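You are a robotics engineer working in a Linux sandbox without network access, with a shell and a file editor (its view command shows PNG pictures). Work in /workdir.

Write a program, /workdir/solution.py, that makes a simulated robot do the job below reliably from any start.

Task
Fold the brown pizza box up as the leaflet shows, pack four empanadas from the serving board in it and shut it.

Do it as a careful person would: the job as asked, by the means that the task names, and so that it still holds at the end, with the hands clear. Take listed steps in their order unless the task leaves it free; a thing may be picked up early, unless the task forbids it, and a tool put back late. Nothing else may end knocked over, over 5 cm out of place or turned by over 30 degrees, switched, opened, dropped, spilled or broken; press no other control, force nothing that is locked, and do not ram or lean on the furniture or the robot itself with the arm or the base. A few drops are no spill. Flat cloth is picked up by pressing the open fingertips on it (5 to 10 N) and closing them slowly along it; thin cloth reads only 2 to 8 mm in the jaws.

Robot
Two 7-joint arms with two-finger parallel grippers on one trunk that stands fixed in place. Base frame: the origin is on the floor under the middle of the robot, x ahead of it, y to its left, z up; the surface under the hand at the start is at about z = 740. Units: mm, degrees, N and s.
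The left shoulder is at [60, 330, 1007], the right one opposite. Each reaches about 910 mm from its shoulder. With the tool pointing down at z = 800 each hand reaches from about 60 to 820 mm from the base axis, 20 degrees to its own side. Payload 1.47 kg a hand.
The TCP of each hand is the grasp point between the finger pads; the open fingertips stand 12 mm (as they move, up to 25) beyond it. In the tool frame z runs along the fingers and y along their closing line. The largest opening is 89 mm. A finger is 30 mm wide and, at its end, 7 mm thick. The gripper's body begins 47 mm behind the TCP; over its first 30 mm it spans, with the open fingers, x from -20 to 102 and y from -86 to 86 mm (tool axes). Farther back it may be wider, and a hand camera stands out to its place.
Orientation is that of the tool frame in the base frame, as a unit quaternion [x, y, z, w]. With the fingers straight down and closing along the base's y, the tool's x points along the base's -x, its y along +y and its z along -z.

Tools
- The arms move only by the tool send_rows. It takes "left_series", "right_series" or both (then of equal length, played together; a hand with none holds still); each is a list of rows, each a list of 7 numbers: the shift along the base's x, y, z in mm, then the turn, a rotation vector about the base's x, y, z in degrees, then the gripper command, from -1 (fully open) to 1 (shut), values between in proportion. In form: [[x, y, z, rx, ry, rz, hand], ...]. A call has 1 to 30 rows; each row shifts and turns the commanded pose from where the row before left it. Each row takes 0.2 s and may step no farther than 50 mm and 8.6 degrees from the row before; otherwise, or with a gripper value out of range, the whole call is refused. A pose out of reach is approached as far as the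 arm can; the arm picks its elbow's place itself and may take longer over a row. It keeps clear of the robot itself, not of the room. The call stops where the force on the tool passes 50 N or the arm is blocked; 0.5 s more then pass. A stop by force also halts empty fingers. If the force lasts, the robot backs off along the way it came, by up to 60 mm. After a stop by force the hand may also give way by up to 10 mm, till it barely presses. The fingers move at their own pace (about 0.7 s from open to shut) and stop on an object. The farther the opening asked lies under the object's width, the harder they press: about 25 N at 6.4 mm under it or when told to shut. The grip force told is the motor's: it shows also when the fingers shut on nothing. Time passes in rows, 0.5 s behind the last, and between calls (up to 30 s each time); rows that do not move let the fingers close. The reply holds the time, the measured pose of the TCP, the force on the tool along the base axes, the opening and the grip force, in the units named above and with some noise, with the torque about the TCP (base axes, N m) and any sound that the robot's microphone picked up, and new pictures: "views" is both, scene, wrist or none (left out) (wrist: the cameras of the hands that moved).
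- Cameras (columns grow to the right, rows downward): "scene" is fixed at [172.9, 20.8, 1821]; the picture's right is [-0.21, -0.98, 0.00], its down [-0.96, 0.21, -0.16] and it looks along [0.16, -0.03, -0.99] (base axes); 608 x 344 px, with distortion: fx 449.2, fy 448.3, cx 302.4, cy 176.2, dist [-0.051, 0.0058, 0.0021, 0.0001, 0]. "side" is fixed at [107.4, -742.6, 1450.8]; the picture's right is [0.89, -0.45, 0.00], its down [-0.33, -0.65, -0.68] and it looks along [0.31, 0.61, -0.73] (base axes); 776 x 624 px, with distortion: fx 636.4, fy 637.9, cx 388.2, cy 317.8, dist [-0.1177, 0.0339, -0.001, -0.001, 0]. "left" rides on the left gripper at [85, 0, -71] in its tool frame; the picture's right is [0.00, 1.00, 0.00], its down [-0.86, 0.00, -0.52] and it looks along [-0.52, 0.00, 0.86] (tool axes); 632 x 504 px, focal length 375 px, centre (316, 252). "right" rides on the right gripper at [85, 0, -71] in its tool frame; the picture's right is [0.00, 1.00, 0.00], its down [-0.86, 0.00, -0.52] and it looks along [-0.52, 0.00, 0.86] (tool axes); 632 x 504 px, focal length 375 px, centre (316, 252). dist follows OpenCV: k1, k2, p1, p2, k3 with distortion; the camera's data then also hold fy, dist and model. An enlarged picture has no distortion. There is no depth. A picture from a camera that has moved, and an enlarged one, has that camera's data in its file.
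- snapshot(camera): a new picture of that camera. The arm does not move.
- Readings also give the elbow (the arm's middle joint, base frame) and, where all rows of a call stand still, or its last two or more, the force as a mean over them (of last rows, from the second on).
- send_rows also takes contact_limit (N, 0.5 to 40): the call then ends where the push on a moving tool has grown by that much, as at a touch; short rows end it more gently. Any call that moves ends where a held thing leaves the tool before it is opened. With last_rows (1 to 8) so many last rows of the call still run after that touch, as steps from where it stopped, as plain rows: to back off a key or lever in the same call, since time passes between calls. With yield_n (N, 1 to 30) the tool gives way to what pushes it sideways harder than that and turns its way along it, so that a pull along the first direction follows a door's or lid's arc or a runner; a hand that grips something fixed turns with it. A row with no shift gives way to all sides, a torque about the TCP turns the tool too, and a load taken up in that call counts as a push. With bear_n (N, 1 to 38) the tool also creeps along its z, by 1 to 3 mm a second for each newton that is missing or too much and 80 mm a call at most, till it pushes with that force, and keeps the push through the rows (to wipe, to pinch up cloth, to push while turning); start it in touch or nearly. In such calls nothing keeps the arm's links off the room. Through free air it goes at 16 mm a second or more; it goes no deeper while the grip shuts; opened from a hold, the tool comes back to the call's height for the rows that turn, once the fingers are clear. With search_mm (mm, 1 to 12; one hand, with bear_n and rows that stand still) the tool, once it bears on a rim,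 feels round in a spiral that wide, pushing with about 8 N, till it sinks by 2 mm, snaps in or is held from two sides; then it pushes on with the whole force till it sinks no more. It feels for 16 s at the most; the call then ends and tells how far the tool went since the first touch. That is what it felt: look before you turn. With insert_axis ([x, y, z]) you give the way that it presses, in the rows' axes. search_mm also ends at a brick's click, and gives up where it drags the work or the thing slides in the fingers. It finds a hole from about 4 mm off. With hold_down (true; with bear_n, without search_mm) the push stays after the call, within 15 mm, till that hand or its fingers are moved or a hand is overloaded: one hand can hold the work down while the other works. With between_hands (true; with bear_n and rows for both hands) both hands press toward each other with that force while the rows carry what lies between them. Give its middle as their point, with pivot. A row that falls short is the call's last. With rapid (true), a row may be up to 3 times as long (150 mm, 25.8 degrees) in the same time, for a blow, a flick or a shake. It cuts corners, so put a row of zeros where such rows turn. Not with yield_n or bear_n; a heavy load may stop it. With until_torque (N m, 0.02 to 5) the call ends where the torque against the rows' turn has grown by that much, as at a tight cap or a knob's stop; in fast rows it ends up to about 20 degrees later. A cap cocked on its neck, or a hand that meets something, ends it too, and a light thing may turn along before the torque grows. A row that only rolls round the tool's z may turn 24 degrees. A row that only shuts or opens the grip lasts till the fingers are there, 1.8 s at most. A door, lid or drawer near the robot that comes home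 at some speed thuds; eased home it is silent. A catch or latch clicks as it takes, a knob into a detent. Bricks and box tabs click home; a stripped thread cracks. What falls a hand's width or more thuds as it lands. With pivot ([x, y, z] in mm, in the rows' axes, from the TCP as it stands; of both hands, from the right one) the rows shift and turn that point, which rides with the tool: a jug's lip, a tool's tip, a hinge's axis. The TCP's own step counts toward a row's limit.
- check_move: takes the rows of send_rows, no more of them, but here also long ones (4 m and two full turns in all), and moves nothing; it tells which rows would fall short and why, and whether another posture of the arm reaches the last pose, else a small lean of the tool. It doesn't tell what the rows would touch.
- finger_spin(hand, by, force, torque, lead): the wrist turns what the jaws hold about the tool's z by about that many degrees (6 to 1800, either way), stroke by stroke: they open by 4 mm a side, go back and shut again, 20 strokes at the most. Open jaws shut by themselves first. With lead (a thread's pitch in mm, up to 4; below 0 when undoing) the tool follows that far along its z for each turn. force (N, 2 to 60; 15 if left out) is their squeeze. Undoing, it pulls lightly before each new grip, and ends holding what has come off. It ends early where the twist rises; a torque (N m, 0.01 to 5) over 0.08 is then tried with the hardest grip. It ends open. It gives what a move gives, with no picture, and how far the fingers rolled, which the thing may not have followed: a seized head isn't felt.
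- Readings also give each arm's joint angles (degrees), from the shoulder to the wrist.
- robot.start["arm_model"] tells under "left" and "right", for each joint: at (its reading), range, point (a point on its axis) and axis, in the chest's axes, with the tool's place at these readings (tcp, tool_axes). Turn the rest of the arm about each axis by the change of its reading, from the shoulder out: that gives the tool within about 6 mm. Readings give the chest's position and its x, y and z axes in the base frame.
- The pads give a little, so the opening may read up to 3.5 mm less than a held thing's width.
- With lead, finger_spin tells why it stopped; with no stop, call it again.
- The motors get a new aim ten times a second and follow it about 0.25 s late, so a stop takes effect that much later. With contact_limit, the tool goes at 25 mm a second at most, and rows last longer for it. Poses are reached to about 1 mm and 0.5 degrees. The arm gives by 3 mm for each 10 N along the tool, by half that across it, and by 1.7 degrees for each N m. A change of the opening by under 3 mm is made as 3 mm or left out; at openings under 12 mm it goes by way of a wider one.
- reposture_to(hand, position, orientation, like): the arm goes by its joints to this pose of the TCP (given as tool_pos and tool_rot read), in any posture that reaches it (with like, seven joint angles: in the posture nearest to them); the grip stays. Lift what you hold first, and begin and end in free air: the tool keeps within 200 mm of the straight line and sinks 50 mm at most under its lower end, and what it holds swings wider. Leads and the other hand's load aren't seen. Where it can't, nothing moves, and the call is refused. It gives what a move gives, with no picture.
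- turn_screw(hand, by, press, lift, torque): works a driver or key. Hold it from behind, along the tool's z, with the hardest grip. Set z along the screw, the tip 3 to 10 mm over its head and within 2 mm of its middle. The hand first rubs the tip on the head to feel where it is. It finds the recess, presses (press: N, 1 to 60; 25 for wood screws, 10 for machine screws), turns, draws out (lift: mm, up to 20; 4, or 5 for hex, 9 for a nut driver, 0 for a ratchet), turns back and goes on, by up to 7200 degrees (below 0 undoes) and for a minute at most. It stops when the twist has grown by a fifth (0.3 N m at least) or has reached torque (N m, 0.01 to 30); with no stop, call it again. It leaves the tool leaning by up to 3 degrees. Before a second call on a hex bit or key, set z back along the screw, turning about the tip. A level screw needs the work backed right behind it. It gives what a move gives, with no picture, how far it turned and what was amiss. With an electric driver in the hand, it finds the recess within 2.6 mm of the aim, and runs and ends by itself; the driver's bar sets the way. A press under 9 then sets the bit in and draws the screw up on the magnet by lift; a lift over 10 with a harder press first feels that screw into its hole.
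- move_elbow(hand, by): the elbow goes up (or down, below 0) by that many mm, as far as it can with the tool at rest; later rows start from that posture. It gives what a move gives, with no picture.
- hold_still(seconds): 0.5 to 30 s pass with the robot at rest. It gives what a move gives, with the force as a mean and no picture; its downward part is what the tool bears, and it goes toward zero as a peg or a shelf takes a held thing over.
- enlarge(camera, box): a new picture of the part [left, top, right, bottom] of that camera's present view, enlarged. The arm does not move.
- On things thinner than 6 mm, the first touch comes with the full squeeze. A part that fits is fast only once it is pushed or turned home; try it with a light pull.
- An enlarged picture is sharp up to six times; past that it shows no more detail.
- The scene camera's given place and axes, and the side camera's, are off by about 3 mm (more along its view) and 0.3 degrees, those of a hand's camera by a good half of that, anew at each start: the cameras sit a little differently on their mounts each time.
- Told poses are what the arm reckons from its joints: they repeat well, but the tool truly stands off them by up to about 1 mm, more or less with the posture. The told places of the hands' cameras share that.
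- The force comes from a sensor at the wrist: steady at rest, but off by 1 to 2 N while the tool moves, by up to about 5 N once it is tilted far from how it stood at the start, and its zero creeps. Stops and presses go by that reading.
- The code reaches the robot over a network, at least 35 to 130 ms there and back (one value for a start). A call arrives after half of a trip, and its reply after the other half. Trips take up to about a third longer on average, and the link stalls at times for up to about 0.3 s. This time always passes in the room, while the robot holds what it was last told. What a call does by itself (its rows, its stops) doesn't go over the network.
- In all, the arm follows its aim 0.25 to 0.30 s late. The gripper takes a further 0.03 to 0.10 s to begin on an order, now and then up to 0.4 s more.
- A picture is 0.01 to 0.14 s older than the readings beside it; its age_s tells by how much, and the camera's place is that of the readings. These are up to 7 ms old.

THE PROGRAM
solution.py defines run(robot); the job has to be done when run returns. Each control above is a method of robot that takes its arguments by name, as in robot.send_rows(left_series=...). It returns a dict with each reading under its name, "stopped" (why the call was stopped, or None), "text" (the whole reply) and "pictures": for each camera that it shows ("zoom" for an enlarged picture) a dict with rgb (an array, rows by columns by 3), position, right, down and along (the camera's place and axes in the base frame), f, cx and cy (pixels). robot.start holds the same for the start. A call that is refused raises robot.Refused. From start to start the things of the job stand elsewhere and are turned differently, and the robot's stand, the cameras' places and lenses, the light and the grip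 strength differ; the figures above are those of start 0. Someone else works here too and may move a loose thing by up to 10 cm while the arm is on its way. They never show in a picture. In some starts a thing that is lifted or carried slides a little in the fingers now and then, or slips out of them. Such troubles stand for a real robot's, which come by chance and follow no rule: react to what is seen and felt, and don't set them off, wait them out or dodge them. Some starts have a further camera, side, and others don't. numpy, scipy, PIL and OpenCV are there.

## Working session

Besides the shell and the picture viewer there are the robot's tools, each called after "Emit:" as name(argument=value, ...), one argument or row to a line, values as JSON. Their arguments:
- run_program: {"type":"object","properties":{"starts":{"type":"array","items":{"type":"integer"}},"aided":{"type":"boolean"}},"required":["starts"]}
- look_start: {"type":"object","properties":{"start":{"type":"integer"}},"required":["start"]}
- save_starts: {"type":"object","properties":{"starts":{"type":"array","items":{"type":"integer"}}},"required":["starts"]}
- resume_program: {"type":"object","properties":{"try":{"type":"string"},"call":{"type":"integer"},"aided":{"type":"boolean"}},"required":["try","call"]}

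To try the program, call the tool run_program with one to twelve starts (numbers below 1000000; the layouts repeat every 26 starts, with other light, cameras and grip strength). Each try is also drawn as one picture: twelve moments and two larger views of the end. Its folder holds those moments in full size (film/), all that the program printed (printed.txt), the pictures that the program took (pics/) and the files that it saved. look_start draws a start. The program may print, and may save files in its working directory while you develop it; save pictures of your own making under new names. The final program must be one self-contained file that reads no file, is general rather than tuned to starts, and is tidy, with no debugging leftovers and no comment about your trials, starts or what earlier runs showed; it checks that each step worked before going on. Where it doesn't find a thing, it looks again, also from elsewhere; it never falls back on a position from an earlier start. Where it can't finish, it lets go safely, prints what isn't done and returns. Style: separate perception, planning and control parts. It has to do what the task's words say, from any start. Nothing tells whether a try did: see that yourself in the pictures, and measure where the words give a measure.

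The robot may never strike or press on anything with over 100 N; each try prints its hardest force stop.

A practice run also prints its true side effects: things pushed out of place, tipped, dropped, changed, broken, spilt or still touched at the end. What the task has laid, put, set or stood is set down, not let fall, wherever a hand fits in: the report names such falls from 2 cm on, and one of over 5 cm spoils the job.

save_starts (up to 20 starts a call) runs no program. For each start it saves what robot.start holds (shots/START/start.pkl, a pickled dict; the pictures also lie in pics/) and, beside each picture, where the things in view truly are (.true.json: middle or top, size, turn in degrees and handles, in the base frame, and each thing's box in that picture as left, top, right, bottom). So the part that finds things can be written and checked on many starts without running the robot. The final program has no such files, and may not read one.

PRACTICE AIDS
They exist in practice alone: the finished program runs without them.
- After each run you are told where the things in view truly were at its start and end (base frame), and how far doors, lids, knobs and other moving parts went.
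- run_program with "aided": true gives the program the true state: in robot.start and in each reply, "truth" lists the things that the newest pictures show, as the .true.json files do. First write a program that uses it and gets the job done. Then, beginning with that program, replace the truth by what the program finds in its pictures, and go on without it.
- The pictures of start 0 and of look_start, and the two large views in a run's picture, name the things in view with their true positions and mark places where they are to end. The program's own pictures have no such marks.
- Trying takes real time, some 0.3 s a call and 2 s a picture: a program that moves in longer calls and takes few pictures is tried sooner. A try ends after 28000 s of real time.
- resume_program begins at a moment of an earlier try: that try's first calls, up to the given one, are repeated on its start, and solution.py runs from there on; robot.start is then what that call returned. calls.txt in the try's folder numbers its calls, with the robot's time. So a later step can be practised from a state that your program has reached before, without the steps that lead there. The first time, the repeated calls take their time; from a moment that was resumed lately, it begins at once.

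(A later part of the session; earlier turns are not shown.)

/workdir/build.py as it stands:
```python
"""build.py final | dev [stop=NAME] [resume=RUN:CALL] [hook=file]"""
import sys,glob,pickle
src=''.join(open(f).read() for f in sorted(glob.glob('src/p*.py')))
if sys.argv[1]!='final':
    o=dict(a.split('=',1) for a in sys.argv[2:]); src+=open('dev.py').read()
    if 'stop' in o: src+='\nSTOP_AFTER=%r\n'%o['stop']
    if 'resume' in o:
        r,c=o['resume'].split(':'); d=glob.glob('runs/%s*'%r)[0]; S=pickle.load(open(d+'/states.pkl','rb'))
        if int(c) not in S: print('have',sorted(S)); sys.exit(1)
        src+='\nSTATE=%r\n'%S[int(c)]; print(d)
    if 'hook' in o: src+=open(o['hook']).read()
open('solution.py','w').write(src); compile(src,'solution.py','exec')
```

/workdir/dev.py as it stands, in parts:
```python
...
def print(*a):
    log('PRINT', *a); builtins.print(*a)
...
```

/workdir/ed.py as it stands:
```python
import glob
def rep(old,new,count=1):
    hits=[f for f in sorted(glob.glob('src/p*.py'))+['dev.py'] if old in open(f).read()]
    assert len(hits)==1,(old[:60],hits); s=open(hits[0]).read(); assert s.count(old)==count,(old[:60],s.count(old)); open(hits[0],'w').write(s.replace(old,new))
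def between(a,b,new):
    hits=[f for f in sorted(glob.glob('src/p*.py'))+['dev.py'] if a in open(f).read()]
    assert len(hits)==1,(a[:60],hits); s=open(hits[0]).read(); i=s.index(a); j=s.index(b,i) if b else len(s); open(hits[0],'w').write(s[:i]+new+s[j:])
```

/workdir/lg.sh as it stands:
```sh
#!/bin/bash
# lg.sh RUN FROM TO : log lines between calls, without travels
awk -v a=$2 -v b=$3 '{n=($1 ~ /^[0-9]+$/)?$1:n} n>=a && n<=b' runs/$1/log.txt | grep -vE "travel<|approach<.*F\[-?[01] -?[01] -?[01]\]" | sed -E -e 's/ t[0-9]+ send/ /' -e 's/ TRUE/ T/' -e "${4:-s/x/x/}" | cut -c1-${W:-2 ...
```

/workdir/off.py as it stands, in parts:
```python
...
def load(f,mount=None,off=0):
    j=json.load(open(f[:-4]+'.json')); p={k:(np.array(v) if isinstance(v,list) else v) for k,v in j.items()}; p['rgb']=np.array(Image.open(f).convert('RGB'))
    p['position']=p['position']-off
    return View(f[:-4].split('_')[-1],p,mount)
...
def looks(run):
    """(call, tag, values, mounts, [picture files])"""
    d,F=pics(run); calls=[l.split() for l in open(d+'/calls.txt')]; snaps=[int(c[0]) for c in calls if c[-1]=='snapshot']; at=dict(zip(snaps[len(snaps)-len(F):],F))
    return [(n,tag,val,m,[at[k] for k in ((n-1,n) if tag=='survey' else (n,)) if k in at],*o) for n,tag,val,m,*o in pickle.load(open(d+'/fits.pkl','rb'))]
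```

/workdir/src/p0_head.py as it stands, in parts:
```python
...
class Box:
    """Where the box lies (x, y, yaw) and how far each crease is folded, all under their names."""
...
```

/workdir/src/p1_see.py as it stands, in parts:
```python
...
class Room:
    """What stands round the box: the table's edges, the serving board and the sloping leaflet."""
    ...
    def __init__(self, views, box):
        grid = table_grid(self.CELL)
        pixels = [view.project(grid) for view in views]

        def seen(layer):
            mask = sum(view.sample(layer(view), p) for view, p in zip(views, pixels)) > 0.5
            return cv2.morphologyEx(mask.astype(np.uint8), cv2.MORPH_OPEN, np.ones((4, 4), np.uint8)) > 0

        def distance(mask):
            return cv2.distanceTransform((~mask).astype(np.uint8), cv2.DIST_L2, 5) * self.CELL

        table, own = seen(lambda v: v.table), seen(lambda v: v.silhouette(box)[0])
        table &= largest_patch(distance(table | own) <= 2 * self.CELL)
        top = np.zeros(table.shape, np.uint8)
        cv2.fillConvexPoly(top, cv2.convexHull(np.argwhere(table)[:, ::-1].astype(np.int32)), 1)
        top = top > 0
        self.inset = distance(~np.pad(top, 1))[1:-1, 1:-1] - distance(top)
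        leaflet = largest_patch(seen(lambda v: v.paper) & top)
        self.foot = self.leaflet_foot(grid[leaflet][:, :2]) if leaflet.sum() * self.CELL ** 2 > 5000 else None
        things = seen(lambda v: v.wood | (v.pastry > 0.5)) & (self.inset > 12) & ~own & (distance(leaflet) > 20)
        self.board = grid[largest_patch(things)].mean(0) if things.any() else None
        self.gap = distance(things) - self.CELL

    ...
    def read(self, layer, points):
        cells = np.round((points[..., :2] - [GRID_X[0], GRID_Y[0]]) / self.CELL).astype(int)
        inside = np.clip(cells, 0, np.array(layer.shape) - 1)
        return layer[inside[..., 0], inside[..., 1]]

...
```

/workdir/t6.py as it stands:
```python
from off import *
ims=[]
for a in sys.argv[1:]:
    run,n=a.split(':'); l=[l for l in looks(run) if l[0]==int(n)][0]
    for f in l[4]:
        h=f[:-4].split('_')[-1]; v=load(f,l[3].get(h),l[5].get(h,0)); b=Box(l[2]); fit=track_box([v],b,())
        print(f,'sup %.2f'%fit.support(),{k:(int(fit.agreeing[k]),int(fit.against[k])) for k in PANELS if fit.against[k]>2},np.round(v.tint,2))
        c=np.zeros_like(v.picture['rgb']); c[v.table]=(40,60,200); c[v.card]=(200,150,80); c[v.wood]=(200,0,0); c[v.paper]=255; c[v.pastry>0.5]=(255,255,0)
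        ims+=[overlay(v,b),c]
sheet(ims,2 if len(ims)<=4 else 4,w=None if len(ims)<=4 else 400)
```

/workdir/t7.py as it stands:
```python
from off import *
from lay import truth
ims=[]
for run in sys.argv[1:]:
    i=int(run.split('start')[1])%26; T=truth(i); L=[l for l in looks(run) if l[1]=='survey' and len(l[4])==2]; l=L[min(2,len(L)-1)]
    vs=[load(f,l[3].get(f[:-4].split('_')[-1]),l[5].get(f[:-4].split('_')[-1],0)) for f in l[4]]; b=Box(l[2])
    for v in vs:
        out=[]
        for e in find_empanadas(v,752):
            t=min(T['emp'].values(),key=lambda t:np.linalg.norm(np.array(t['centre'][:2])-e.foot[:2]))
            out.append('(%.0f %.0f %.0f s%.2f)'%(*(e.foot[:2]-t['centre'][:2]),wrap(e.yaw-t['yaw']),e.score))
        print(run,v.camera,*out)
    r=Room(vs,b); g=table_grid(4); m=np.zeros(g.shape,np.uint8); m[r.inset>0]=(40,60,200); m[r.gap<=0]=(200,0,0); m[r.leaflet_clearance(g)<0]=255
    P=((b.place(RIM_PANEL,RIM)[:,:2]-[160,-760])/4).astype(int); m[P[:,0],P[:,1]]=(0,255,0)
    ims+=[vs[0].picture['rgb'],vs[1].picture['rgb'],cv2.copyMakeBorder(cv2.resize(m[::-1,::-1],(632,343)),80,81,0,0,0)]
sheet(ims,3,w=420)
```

View /workdir/my/m.png

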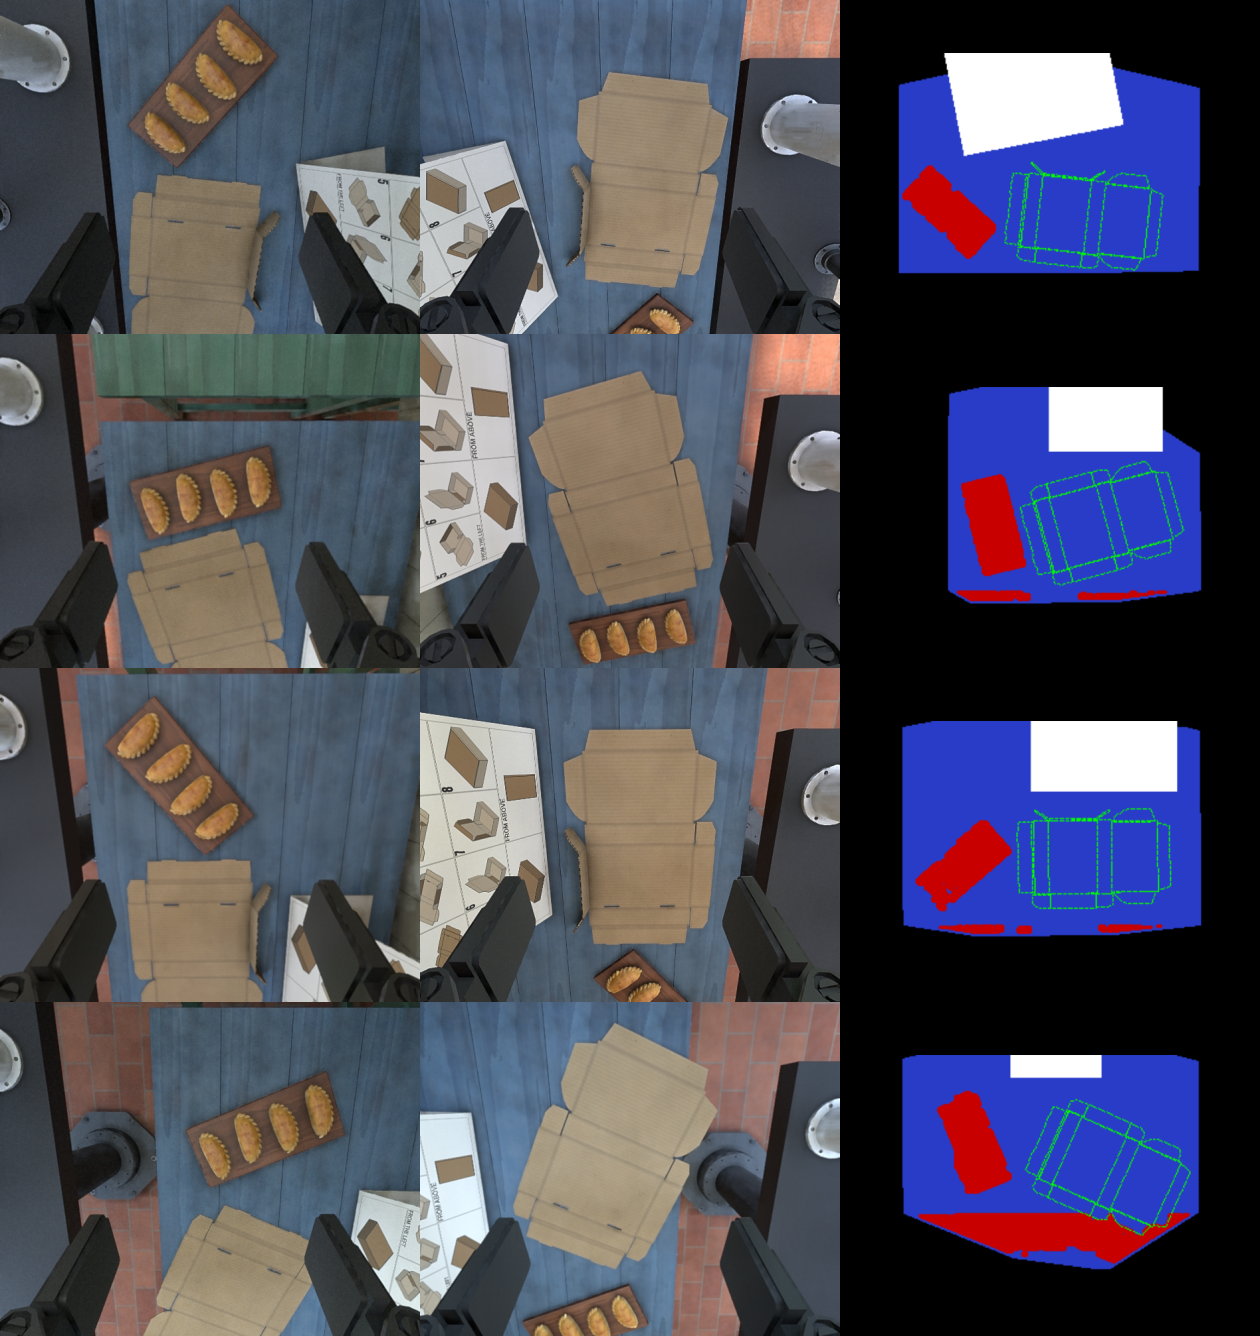

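```bash
cd /workdir && python3 - <<'EOF'
from ed import *
rep('''        top = np.zeros(table.shape, np.uint8)
''','''        table[:int(np.median(table.argmax(0)[table.any(0)]))] = False
        top = np.zeros(table.shape, np.uint8)
''')
EOF
python3 t7.py 037_start4 037_start24 >/dev/null; python3 - <<'EOF'
import sys; sys.argv=['']
exec(open('/workdir/off.py').read())
for run in ('037_start0','037_start4','037_start15','037_start24'):
  for l in [l for l in looks(run) if l[1]=='survey' and len(l[4])==2][:3]:
    vs=[load(f) for f in l[4]]; r=Room(vs,Box(l[2])); print(run,160+4*np.argmax((r.inset>0).any(1)),(r.gap<=0).sum()*16,r.foot[1].round(),r.foot[3].round(),r.board.round())
EOF
python3 dry.py 24 && python3 build.py dev
```

```text
037_start0 184 44704 603.0 [-485.  109.] [382. 263. 740.]
037_start0 184 45280 604.0 [-418.   96.] [384. 264. 740.]
037_start0 184 45184 604.0 [-416.   96.] [384. 265. 740.]
037_start4 236 49008 701.0 [-444.  -72.] [457. 127. 740.]
037_start4 236 48976 708.0 [-405.  -43.] [456. 126. 740.]
037_start4 236 48736 701.0 [-424.  -72.] [456. 126. 740.]
037_start15 236 45408 681.0 [-472.  -24.] [444. 221. 740.]
037_start15 236 45680 675.0 [-486.  -58.] [442. 223. 740.]
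037_start15 236 44608 681.0 [-472.  -12.] [444. 220. 740.]
037_start24 388 48880 840.0 [-341.   72.] [620. 191. 740.]
037_start24 388 48512 840.0 [-341.   72.] [619. 190. 740.]
037_start24 388 49056 841.0 [-220.   56.] [619. 191. 740.]
24 foot 846 t=679 274 far si>(510,-140,180) front>(530,-140,200) [front 0] [front 0] lid>(510,-100,176) {'reach': (-15, 'slide far side'), 'arms': (116, 'near side up')} 
```

Emit:
run_program(
  starts=[0,4,15,24,7],
  aided=true,
)

```text
start 0: the program ran to its end; ended at 730 s after 402 calls; force stops 0; side effects: none; picture: runs/038_start0/film.png
truly, at the start (base frame, mm): brown pizza box middle [403.0, -128.0, 741.0], turned 168.0 degrees; empanada middle [354.0, 238.0, 766.0], turned 140.0 degrees; brown pizza box inside top [402.0, -130.0, 743.0], turned 168.0 degrees; empanada middle [411.0, 289.0, 766.0], turned 133.0 degrees; empanada middle [306.0, 179.0, 766.0], turned 135.0 degrees; empanada middle [455.0, 351.0, 766.0], turned 142.0 degrees; brown pizza box left front ear middle [567.0, -53.0, 741.0], turned to -0.0 degrees (shut 90.0, open 0.0); leaflet middle [724.0, -73.0, 873.0], turned -79.0 degrees; brown pizza box left side middle [545.0, -159.0, 741.0], turned to 0.0 degrees (shut 90.0, open 0.0); brown pizza box front wall middle [425.0, -25.0, 741.0], turned to -0.0 degrees (shut 90.0, open 0.0); brown pizza box wall top middle [430.0, 2.0, 741.0], turned to -0.0 degrees (shut 90.0, open 0.0); serving board middle [383.0, 266.0, 746.0], turned 138.0 degrees; brown pizza box inner wall middle [436.0, 28.0, 741.0], turned to -0.0 degrees (shut 90.0, open 0.0); brown pizza box left back ear middle [523.0, -261.0, 741.0], turned to 0.0 degrees (shut 90.0, open 0.0); brown pizza box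 back wall middle [381.0, -232.0, 741.0], turned to -0.0 degrees (shut 90.0, open 0.0); brown pizza box right front ear middle [283.0, 7.0, 741.0], turned to -0.0 degrees (shut 90.0, open 0.0)
truly, at the end (base frame, mm): brown pizza box middle [332.0, -145.0, 741.0], turned -165.0 degrees; empanada middle [354.0, 238.0, 766.0], turned 140.0 degrees; brown pizza box inside top [333.0, -146.0, 743.0], turned -165.0 degrees; empanada middle [411.0, 289.0, 766.0], turned 133.0 degrees; empanada middle [306.0, 179.0, 766.0], turned 135.0 degrees; empanada middle [455.0, 351.0, 766.0], turned 142.0 degrees; brown pizza box wall top middle [312.0, -69.0, 790.0], turned to 80.3 degrees (shut 90.0, open 0.0); brown pizza box inner wall middle [313.0, -73.0, 767.0], turned to 98.7 degrees (shut 90.0, open 0.0); brown pizza box front wall middle [311.0, -66.0, 766.0], turned to 89.5 degrees (shut 90.0, open 0.0); brown pizza box left side middle [450.0, -113.0, 766.0], turned to 88.7 degrees (shut 90.0, open 0.0); brown pizza box right side middle [215.0, -177.0, 766.0], turned to 88.7 degrees (shut 90.0, open 0.0); brown pizza box left back ear middle [445.0, -196.0, 766.0], turned to 88.3 degrees (shut 90.0, open 0.0); brown pizza box right back ear middle [262.0, -248.0, 766.0], turned to 83.7 degrees (shut 90.0, open 0.0); brown pizza box lid middle [380.0, -319.0, 816.0], turned to 14.9 degrees (shut 90.0, open 0.0); brown pizza box lid flap middle [398.0, -387.0, 881.0], turned to -0.1 degrees (shut 90.0, open 0.0); brown pizza box back wall middle [360.0, -244.0, 753.0], turned to 27.9 degrees (shut 90.0, open 0.0)
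truly, parts that move: brown pizza box left front ear turns from 90 (shut) to 0 (open) degrees: -0 at the start, -78 to 168 on the way, 89.6 at the end; brown pizza box left side turns from 90 (shut) to 0 (open) degrees: 0 at the start, 0 to 161 on the way, 88.7 at the end; brown pizza box front wall turns from 90 (shut) to 0 (open) degrees: -0 at the start, -0 to 93.9 on the way, 89.5 at the end; brown pizza box wall top turns from 90 (shut) to 0 (open) degrees: -0 at the start, -1.6 to 98.5 on the way, 80.3 at the end; brown pizza box inner wall turns from 90 (shut) to 0 (open) degrees: -0 at the start, -1.2 to 110.2 on the way, 98.7 at the end; brown pizza box left back ear turns from 90 (shut) to 0 (open) degrees: 0 at the start, -78 to 166.2 on the way, 88.3 at the end; brown pizza box back wall turns from 90 (shut) to 0 (open) degrees: -0 at the start, -0 to 85.2 on the way, 27.9 at the end; brown pizza box right front ear turns from 90 (shut) to 0 (open) degrees: -0 at the start, -78.9 to 168.4 on the way, 89.6 at the end
Trouble with folding the lid's far wing: the pictures don't show it done
Trouble with folding the lid's far wing: the pictures don't show it done
Trouble with folding the lid's far wing: the pictures don't show it done
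Trouble with folding the lid's far wing: the pictures don't show it done
Not done: folding the lid's far wing; folding the lid's near wing; folding the lid's flap; packing four empanadas; shutting the box

start 4: the program ran to its end; ended at 862 s after 427 calls; force stops 0; side effects: none; picture: runs/038_start4/film.png
truly, at the start (base frame, mm): brown pizza box middle [492.0, -173.0, 741.0], turned 174.0 degrees; empanada middle [417.0, 116.0, 766.0], turned -81.0 degrees; brown pizza box inside top [491.0, -175.0, 743.0], turned 174.0 degrees; empanada middle [565.0, 151.0, 766.0], turned -79.0 degrees; empanada middle [345.0, 89.0, 766.0], turned -72.0 degrees; empanada middle [492.0, 127.0, 766.0], turned -74.0 degrees; brown pizza box back wall middle [480.0, -278.0, 741.0], turned to -0.0 degrees (shut 90.0, open 0.0); serving board middle [453.0, 120.0, 746.0], turned -76.0 degrees; brown pizza box left back ear middle [625.0, -293.0, 741.0], turned to 0.0 degrees (shut 90.0, open 0.0); brown pizza box left side middle [636.0, -188.0, 741.0], turned to 0.0 degrees (shut 90.0, open 0.0); brown pizza box lid middle [470.0, -378.0, 741.0], turned to 0.0 degrees (shut 90.0, open 0.0); brown pizza box left lid wing middle [604.0, -396.0, 741.0], turned to 0.0 degrees (shut 90.0, open 0.0); brown pizza box front wall middle [503.0, -68.0, 741.0], turned to -0.0 degrees (shut 90.0, open 0.0); brown pizza box inner wall middle [509.0, -14.0, 741.0], turned to -0.0 degrees (shut 90.0, open 0.0); brown pizza box right back ear middle [336.0, -262.0, 741.0], turned to 0.0 degrees (shut 90.0, open 0.0); leaflet middle [795.0, -342.0, 873.0], turned -92.0 degrees
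truly, at the end (base frame, mm): brown pizza box inside top [381.0, -200.0, 743.0], turned -172.0 degrees; brown pizza box lid middle [382.0, -205.0, 789.0], turned to 92.7 degrees (shut 90.0, open 0.0); brown pizza box back wall middle [392.0, -280.0, 766.0], turned to 87.4 degrees (shut 90.0, open 0.0); brown pizza box right back ear middle [297.0, -289.0, 766.0], turned to 89.5 degrees (shut 90.0, open 0.0); serving board middle [453.0, 120.0, 746.0], turned -76.0 degrees; brown pizza box wall top middle [371.0, -120.0, 790.0], turned to 81.9 degrees (shut 90.0, open 0.0); brown pizza box right lid wing middle [265.0, -218.0, 771.0], turned to 88.7 degrees (shut 90.0, open 0.0)
truly, parts that move: brown pizza box back wall turns from 90 (shut) to 0 (open) degrees: -0 at the start, -0 to 90.5 on the way, 87.4 at the end; brown pizza box left back ear turns from 90 (shut) to 0 (open) degrees: 0 at the start, -77.1 to 162.7 on the way, 89.6 at the end; brown pizza box left side turns from 90 (shut) to 0 (open) degrees: 0 at the start, 0 to 161 on the way, 89.2 at the end; brown pizza box lid turns from 90 (shut) to 0 (open) degrees: 0 at the start, 0 to 92.7 on the way, 92.7 at the end; brown pizza box left lid wing turns from 90 (shut) to 0 (open) degrees: 0 at the start, 0 to 172 on the way, 92.5 at the end; brown pizza box front wall turns from 90 (shut) to 0 (open) degrees: -0 at the start, -0.1 to 106 on the way, 89.5 at the end; brown pizza box inner wall turns from 90 (shut) to 0 (open) degrees: -0 at the start, -1.4 to 109.1 on the way, 97.2 at the end; brown pizza box right back ear turns from 90 (shut) to 0 (open) degrees: 0 at the start, -77.7 to 164.7 on the way, 89.5 at the end
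The box is packed and shut.

start 15: the program ran to its end; ended at 695 s after 286 calls; force stops 0; side effects: none; picture: runs/038_start15/film.png
truly, at the start (base frame, mm): brown pizza box middle [424.0, -174.0, 741.0], turned -175.0 degrees; empanada middle [411.0, 253.0, 766.0], turned -144.0 degrees; brown pizza box inside top [424.0, -176.0, 743.0], turned -175.0 degrees; empanada middle [355.0, 305.0, 766.0], turned -135.0 degrees; empanada middle [455.0, 190.0, 766.0], turned -137.0 degrees; empanada middle [508.0, 136.0, 766.0], turned -142.0 degrees; brown pizza box left side middle [569.0, -161.0, 741.0], turned to 0.0 degrees (shut 90.0, open 0.0); brown pizza box back wall middle [434.0, -279.0, 741.0], turned to -0.0 degrees (shut 90.0, open 0.0); brown pizza box left back ear middle [578.0, -266.0, 741.0], turned to 0.0 degrees (shut 90.0, open 0.0); brown pizza box front wall middle [415.0, -68.0, 741.0], turned to -0.0 degrees (shut 90.0, open 0.0); brown pizza box left front ear middle [560.0, -54.0, 741.0], turned to -0.0 degrees (shut 90.0, open 0.0); brown pizza box wall top middle [412.0, -41.0, 741.0], turned to -0.0 degrees (shut 90.0, open 0.0); serving board middle [431.0, 223.0, 746.0], turned -139.0 degrees; brown pizza box inner wall middle [410.0, -15.0, 741.0], turned to -0.0 degrees (shut 90.0, open 0.0); brown pizza box lid middle [442.0, -379.0, 741.0], turned to 0.0 degrees (shut 90.0, open 0.0); brown pizza box right side middle [279.0, -187.0, 741.0], turned to 0.0 degrees (shut 90.0, open 0.0)
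truly, at the end (base frame, mm): brown pizza box middle [399.0, -185.0, 742.0], turned -171.0 degrees; empanada middle [411.0, 253.0, 766.0], turned -144.0 degrees; brown pizza box inside top [400.0, -187.0, 743.0], turned -171.0 degrees; empanada middle [355.0, 305.0, 766.0], turned -135.0 degrees; empanada middle [455.0, 190.0, 766.0], turned -137.0 degrees; empanada middle [508.0, 136.0, 766.0], turned -142.0 degrees; brown pizza box left back ear middle [507.0, -251.0, 767.0], turned to 83.7 degrees (shut 90.0, open 0.0); serving board middle [431.0, 223.0, 746.0], turned -139.0 degrees; brown pizza box right back ear middle [317.0, -280.0, 767.0], turned to 84.0 degrees (shut 90.0, open 0.0); brown pizza box back wall middle [416.0, -290.0, 742.0], turned to -0.0 degrees (shut 90.0, open 0.0); brown pizza box lid middle [431.0, -389.0, 741.0], turned to 0.0 degrees (shut 90.0, open 0.0)
truly, parts that move: brown pizza box left side turns from 90 (shut) to 0 (open) degrees: 0 at the start, 0 to 161 on the way, 86 at the end; brown pizza box back wall turns from 90 (shut) to 0 (open) degrees: -0 at the start, -0 to 4.8 on the way, -0 at the end; brown pizza box left back ear turns from 90 (shut) to 0 (open) degrees: 0 at the start, -77.7 to 164.8 on the way, 83.7 at the end; brown pizza box front wall turns from 90 (shut) to 0 (open) degrees: -0 at the start, -0.1 to 105 on the way, 19.2 at the end; brown pizza box left front ear turns from 90 (shut) to 0 (open) degrees: -0 at the start, -77.7 to 163.2 on the way, 84.4 at the end; brown pizza box wall top turns from 90 (shut) to 0 (open) degrees: -0 at the start, -1.6 to 99.7 on the way, 53.3 at the end; brown pizza box inner wall turns from 90 (shut) to 0 (open) degrees: -0 at the start, -1.2 to 93.7 on the way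, 45.3 at the end; brown pizza box lid turns from 90 (shut) to 0 (open) degrees: 0 at the start, 0 to 0 on the way, 0 at the end
Trouble with folding and locking the front wall: the tabs don't click into their slots
Trouble with folding and locking the front wall: the tabs don't click into their slots
Trouble with folding and locking the front wall: the box can't be made out
Trouble with folding and locking the front wall: the box can't be made out
Not done: folding and locking the front wall; raising the back wall; folding the lid's far wing; folding the lid's near wing; folding the lid's flap; packing four empanadas; shutting the box

start 24: the program ran to its end; ended at 287 s after 148 calls; force stops 0; side effects: none; picture: runs/038_start24/film.png
truly, at the start (base frame, mm): brown pizza box middle [564.0, -193.0, 741.0], turned 156.0 degrees; empanada middle [513.0, 140.0, 766.0], turned -64.0 degrees; brown pizza box inside top [564.0, -195.0, 743.0], turned 156.0 degrees; empanada middle [580.0, 177.0, 766.0], turned -73.0 degrees; empanada middle [653.0, 199.0, 766.0], turned -66.0 degrees; empanada middle [722.0, 232.0, 766.0], turned -71.0 degrees; brown pizza box right back ear middle [389.0, -230.0, 741.0], turned to 0.0 degrees (shut 90.0, open 0.0); brown pizza box back wall middle [521.0, -290.0, 741.0], turned to -0.0 degrees (shut 90.0, open 0.0); brown pizza box right side middle [431.0, -134.0, 741.0], turned to 0.0 degrees (shut 90.0, open 0.0); serving board middle [615.0, 186.0, 746.0], turned -68.0 degrees; brown pizza box right lid wing middle [355.0, -330.0, 741.0], turned to 0.0 degrees (shut 90.0, open 0.0); brown pizza box lid middle [480.0, -382.0, 741.0], turned to -0.0 degrees (shut 90.0, open 0.0); brown pizza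 box right front ear middle [475.0, -36.0, 741.0], turned to -0.0 degrees (shut 90.0, open 0.0); brown pizza box front wall middle [607.0, -97.0, 741.0], turned to -0.0 degrees (shut 90.0, open 0.0); brown pizza box wall top middle [618.0, -72.0, 741.0], turned to -0.0 degrees (shut 90.0, open 0.0); brown pizza box left back ear middle [654.0, -349.0, 741.0], turned to 0.0 degrees (shut 90.0, open 0.0)
truly, at the end (base frame, mm): brown pizza box middle [527.0, -127.0, 742.0], turned 178.0 degrees; empanada middle [513.0, 140.0, 766.0], turned -64.0 degrees; brown pizza box inside top [527.0, -129.0, 743.0], turned 178.0 degrees; empanada middle [580.0, 177.0, 766.0], turned -73.0 degrees; empanada middle [653.0, 199.0, 766.0], turned -66.0 degrees; empanada middle [722.0, 232.0, 766.0], turned -71.0 degrees; brown pizza box inner wall middle [533.0, 33.0, 742.0], turned to 0.0 degrees (shut 90.0, open 0.0); brown pizza box wall top middle [532.0, 6.0, 742.0], turned to -0.0 degrees (shut 90.0, open 0.0); brown pizza box front wall middle [531.0, -21.0, 742.0], turned to 0.0 degrees (shut 90.0, open 0.0); brown pizza box left front ear middle [672.0, -30.0, 763.0], turned to -35.8 degrees (shut 90.0, open 0.0); brown pizza box right front ear middle [388.0, -21.0, 762.0], turned to -37.2 degrees (shut 90.0, open 0.0); brown pizza box left side middle [652.0, -131.0, 765.0], turned to 82.9 degrees (shut 90.0, open 0.0); brown pizza box right side middle [402.0, -123.0, 765.0], turned to 80.8 degrees (shut 90.0, open 0.0); serving board middle [615.0, 186.0, 746.0], turned -68.0 degrees; brown pizza box lid middle [521.0, -333.0, 742.0], turned to 0.0 degrees (shut 90.0, open 0.0); brown pizza box back wall middle [524.0, -233.0, 742.0], turned to -0.0 degrees (shut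 90.0, open 0.0)
truly, parts that move: brown pizza box right back ear turns from 90 (shut) to 0 (open) degrees: 0 at the start, -78 to 0 on the way, -37.3 at the end; brown pizza box back wall turns from 90 (shut) to 0 (open) degrees: -0 at the start, -0 to -0 on the way, -0 at the end; brown pizza box right side turns from 90 (shut) to 0 (open) degrees: 0 at the start, 0 to 161 on the way, 80.8 at the end; brown pizza box right lid wing turns from 90 (shut) to 0 (open) degrees: 0 at the start, 0 to 0.1 on the way, 0.1 at the end; brown pizza box lid turns from 90 (shut) to 0 (open) degrees: -0 at the start, -0 to -0 on the way, 0 at the end; brown pizza box right front ear turns from 90 (shut) to 0 (open) degrees: -0 at the start, -78.1 to -0 on the way, -37.2 at the end; brown pizza box front wall turns from 90 (shut) to 0 (open) degrees: -0 at the start, -0 to -0 on the way, 0 at the end; brown pizza box wall top turns from 90 (shut) to 0 (open) degrees: -0 at the start, -0.1 to -0 on the way, -0 at the end
Trouble with folding the back ears in: the box isn't as expected
Trouble with folding the back ears in: the box isn't as expected
Trouble with folding the back ears in: the box isn't as expected
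Trouble with folding the back ears in: the box isn't as expected
Not done: folding the back ears in; folding the front ears in; folding and locking the front wall; raising the back wall; folding the lid's far wing; folding the lid's near wing; folding the lid's flap; packing four empanadas; shutting the box

start 7: the program ran to its end; ended at 732 s after 336 calls; force stops 0; side effects: none; picture: runs/038_start7/film.png
truly, at the start (base frame, mm): brown pizza box middle [390.0, -146.0, 741.0], turned 163.0 degrees; empanada middle [453.0, 289.0, 766.0], turned 56.0 degrees; brown pizza box inside top [390.0, -148.0, 743.0], turned 163.0 degrees; empanada middle [576.0, 200.0, 766.0], turned 58.0 degrees; empanada middle [389.0, 330.0, 766.0], turned 51.0 degrees; empanada middle [510.0, 238.0, 766.0], turned 49.0 degrees; brown pizza box left back ear middle [498.0, -290.0, 741.0], turned to 0.0 degrees (shut 90.0, open 0.0); brown pizza box left lid wing middle [457.0, -386.0, 741.0], turned to 0.0 degrees (shut 90.0, open 0.0); brown pizza box left side middle [529.0, -189.0, 741.0], turned to 0.0 degrees (shut 90.0, open 0.0); leaflet middle [725.0, -141.0, 873.0], turned -98.0 degrees; brown pizza box back wall middle [359.0, -247.0, 741.0], turned to -0.0 degrees (shut 90.0, open 0.0); brown pizza box lid middle [329.0, -343.0, 741.0], turned to 0.0 degrees (shut 90.0, open 0.0); brown pizza box left front ear middle [561.0, -87.0, 741.0], turned to -0.0 degrees (shut 90.0, open 0.0); serving board middle [484.0, 263.0, 746.0], turned 54.0 degrees; brown pizza box lid flap middle [300.0, -435.0, 741.0], turned to 0.0 degrees (shut 90.0, open 0.0); brown pizza box front wall middle [422.0, -45.0, 741.0], turned to -0.0 degrees (shut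 90.0, open 0.0)
truly, at the end (base frame, mm): brown pizza box middle [360.0, -209.0, 741.0], turned -172.0 degrees; empanada middle [453.0, 289.0, 766.0], turned 56.0 degrees; brown pizza box inside top [360.0, -211.0, 743.0], turned -172.0 degrees; empanada middle [576.0, 200.0, 766.0], turned 58.0 degrees; empanada middle [389.0, 330.0, 766.0], turned 51.0 degrees; empanada middle [510.0, 238.0, 766.0], turned 49.0 degrees; brown pizza box wall top middle [349.0, -131.0, 790.0], turned to 83.9 degrees (shut 90.0, open 0.0); brown pizza box inner wall middle [350.0, -135.0, 767.0], turned to 95.2 degrees (shut 90.0, open 0.0); brown pizza box front wall middle [349.0, -128.0, 766.0], turned to 89.4 degrees (shut 90.0, open 0.0); brown pizza box lid flap middle [395.0, -460.0, 878.0], turned to -1.4 degrees (shut 90.0, open 0.0); brown pizza box left side middle [481.0, -192.0, 766.0], turned to 88.9 degrees (shut 90.0, open 0.0); brown pizza box right side middle [239.0, -226.0, 766.0], turned to 88.9 degrees (shut 90.0, open 0.0); brown pizza box lid middle [385.0, -389.0, 814.0], turned to 15.8 degrees (shut 90.0, open 0.0); brown pizza box left back ear middle [465.0, -275.0, 766.0], turned to 86.4 degrees (shut 90.0, open 0.0); brown pizza box right back ear middle [277.0, -302.0, 766.0], turned to 84.6 degrees (shut 90.0, open 0.0); brown pizza box left lid wing middle [511.0, -363.0, 827.0], turned to 52.3 degrees (shut 90.0, open 0.0)
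truly, parts that move: brown pizza box left back ear turns from 90 (shut) to 0 (open) degrees: 0 at the start, -76.5 to 163.6 on the way, 86.4 at the end; brown pizza box left lid wing turns from 90 (shut) to 0 (open) degrees: 0 at the start, 0 to 105.6 on the way, 52.3 at the end; brown pizza box left side turns from 90 (shut) to 0 (open) degrees: 0 at the start, 0 to 160.6 on the way, 88.9 at the end; brown pizza box back wall turns from 90 (shut) to 0 (open) degrees: -0 at the start, -0.1 to 84.7 on the way, 26.3 at the end; brown pizza box lid turns from 90 (shut) to 0 (open) degrees: 0 at the start, -0.3 to 20.1 on the way, 15.8 at the end; brown pizza box left front ear turns from 90 (shut) to 0 (open) degrees: -0 at the start, -76.6 to 167.3 on the way, 89.6 at the end; brown pizza box lid flap turns from 90 (shut) to 0 (open) degrees: 0 at the start, -14.3 to 7.7 on the way, -1.4 at the end; brown pizza box front wall turns from 90 (shut) to 0 (open) degrees: -0 at the start, -0 to 106.9 on the way, 89.4 at the end
Trouble with folding the lid's far wing: the pictures don't show it done
Trouble with folding the lid's far wing: the box isn't as expected
Trouble with folding the lid's far wing: the box isn't as expected
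Trouble with folding the lid's far wing: the box isn't as expected
Not done: folding the lid's far wing; folding the lid's near wing; folding the lid's flap; packing four empanadas; shutting the box
```

```bash
cd /workdir; ls; ls runs | tail -20; wc -l src/*.py
```

```text
build.py
col.py
crop.py
dev.py
dry.py
e1.py
e10.py
e11.py
e12.py
e13.py
e14.py
e15.py
e16.py
e17.py
e18.py
e19.py
e2.py
e20.py
e21.py
e22.py
e23.py
e24.py
e25.py
e26.py
e27.py
e28.py
e3.py
e4.py
e5.py
e6.py
e7.py
e8.py
e9.py
ed.py
fitk.py
geo.py
kin.py
lay.py
lg.sh
lib0.py
mont.py
my
off.py
pics
rect.py
runs
shots
solution.py
src
start0
steps.py
steps_onehand.py
summ.py
t2.py
t3.py
t4.py
t5.py
t6.py
t7.py
t_fit.py
top.py
028_start15
029_start15
030_start15
031_start15
032_start15
033_start15
034_start15
035_start15
036_start0
036_start15
036_start4
037_start0
037_start15
037_start24
037_start4
038_start0
038_start15
038_start24
038_start4
038_start7
  172 src/p0_head.py
  360 src/p1_see.py
  331 src/p2_plan.py
  136 src/p3_ctrl.py
  565 src/p4_job.py
 1564 total
```

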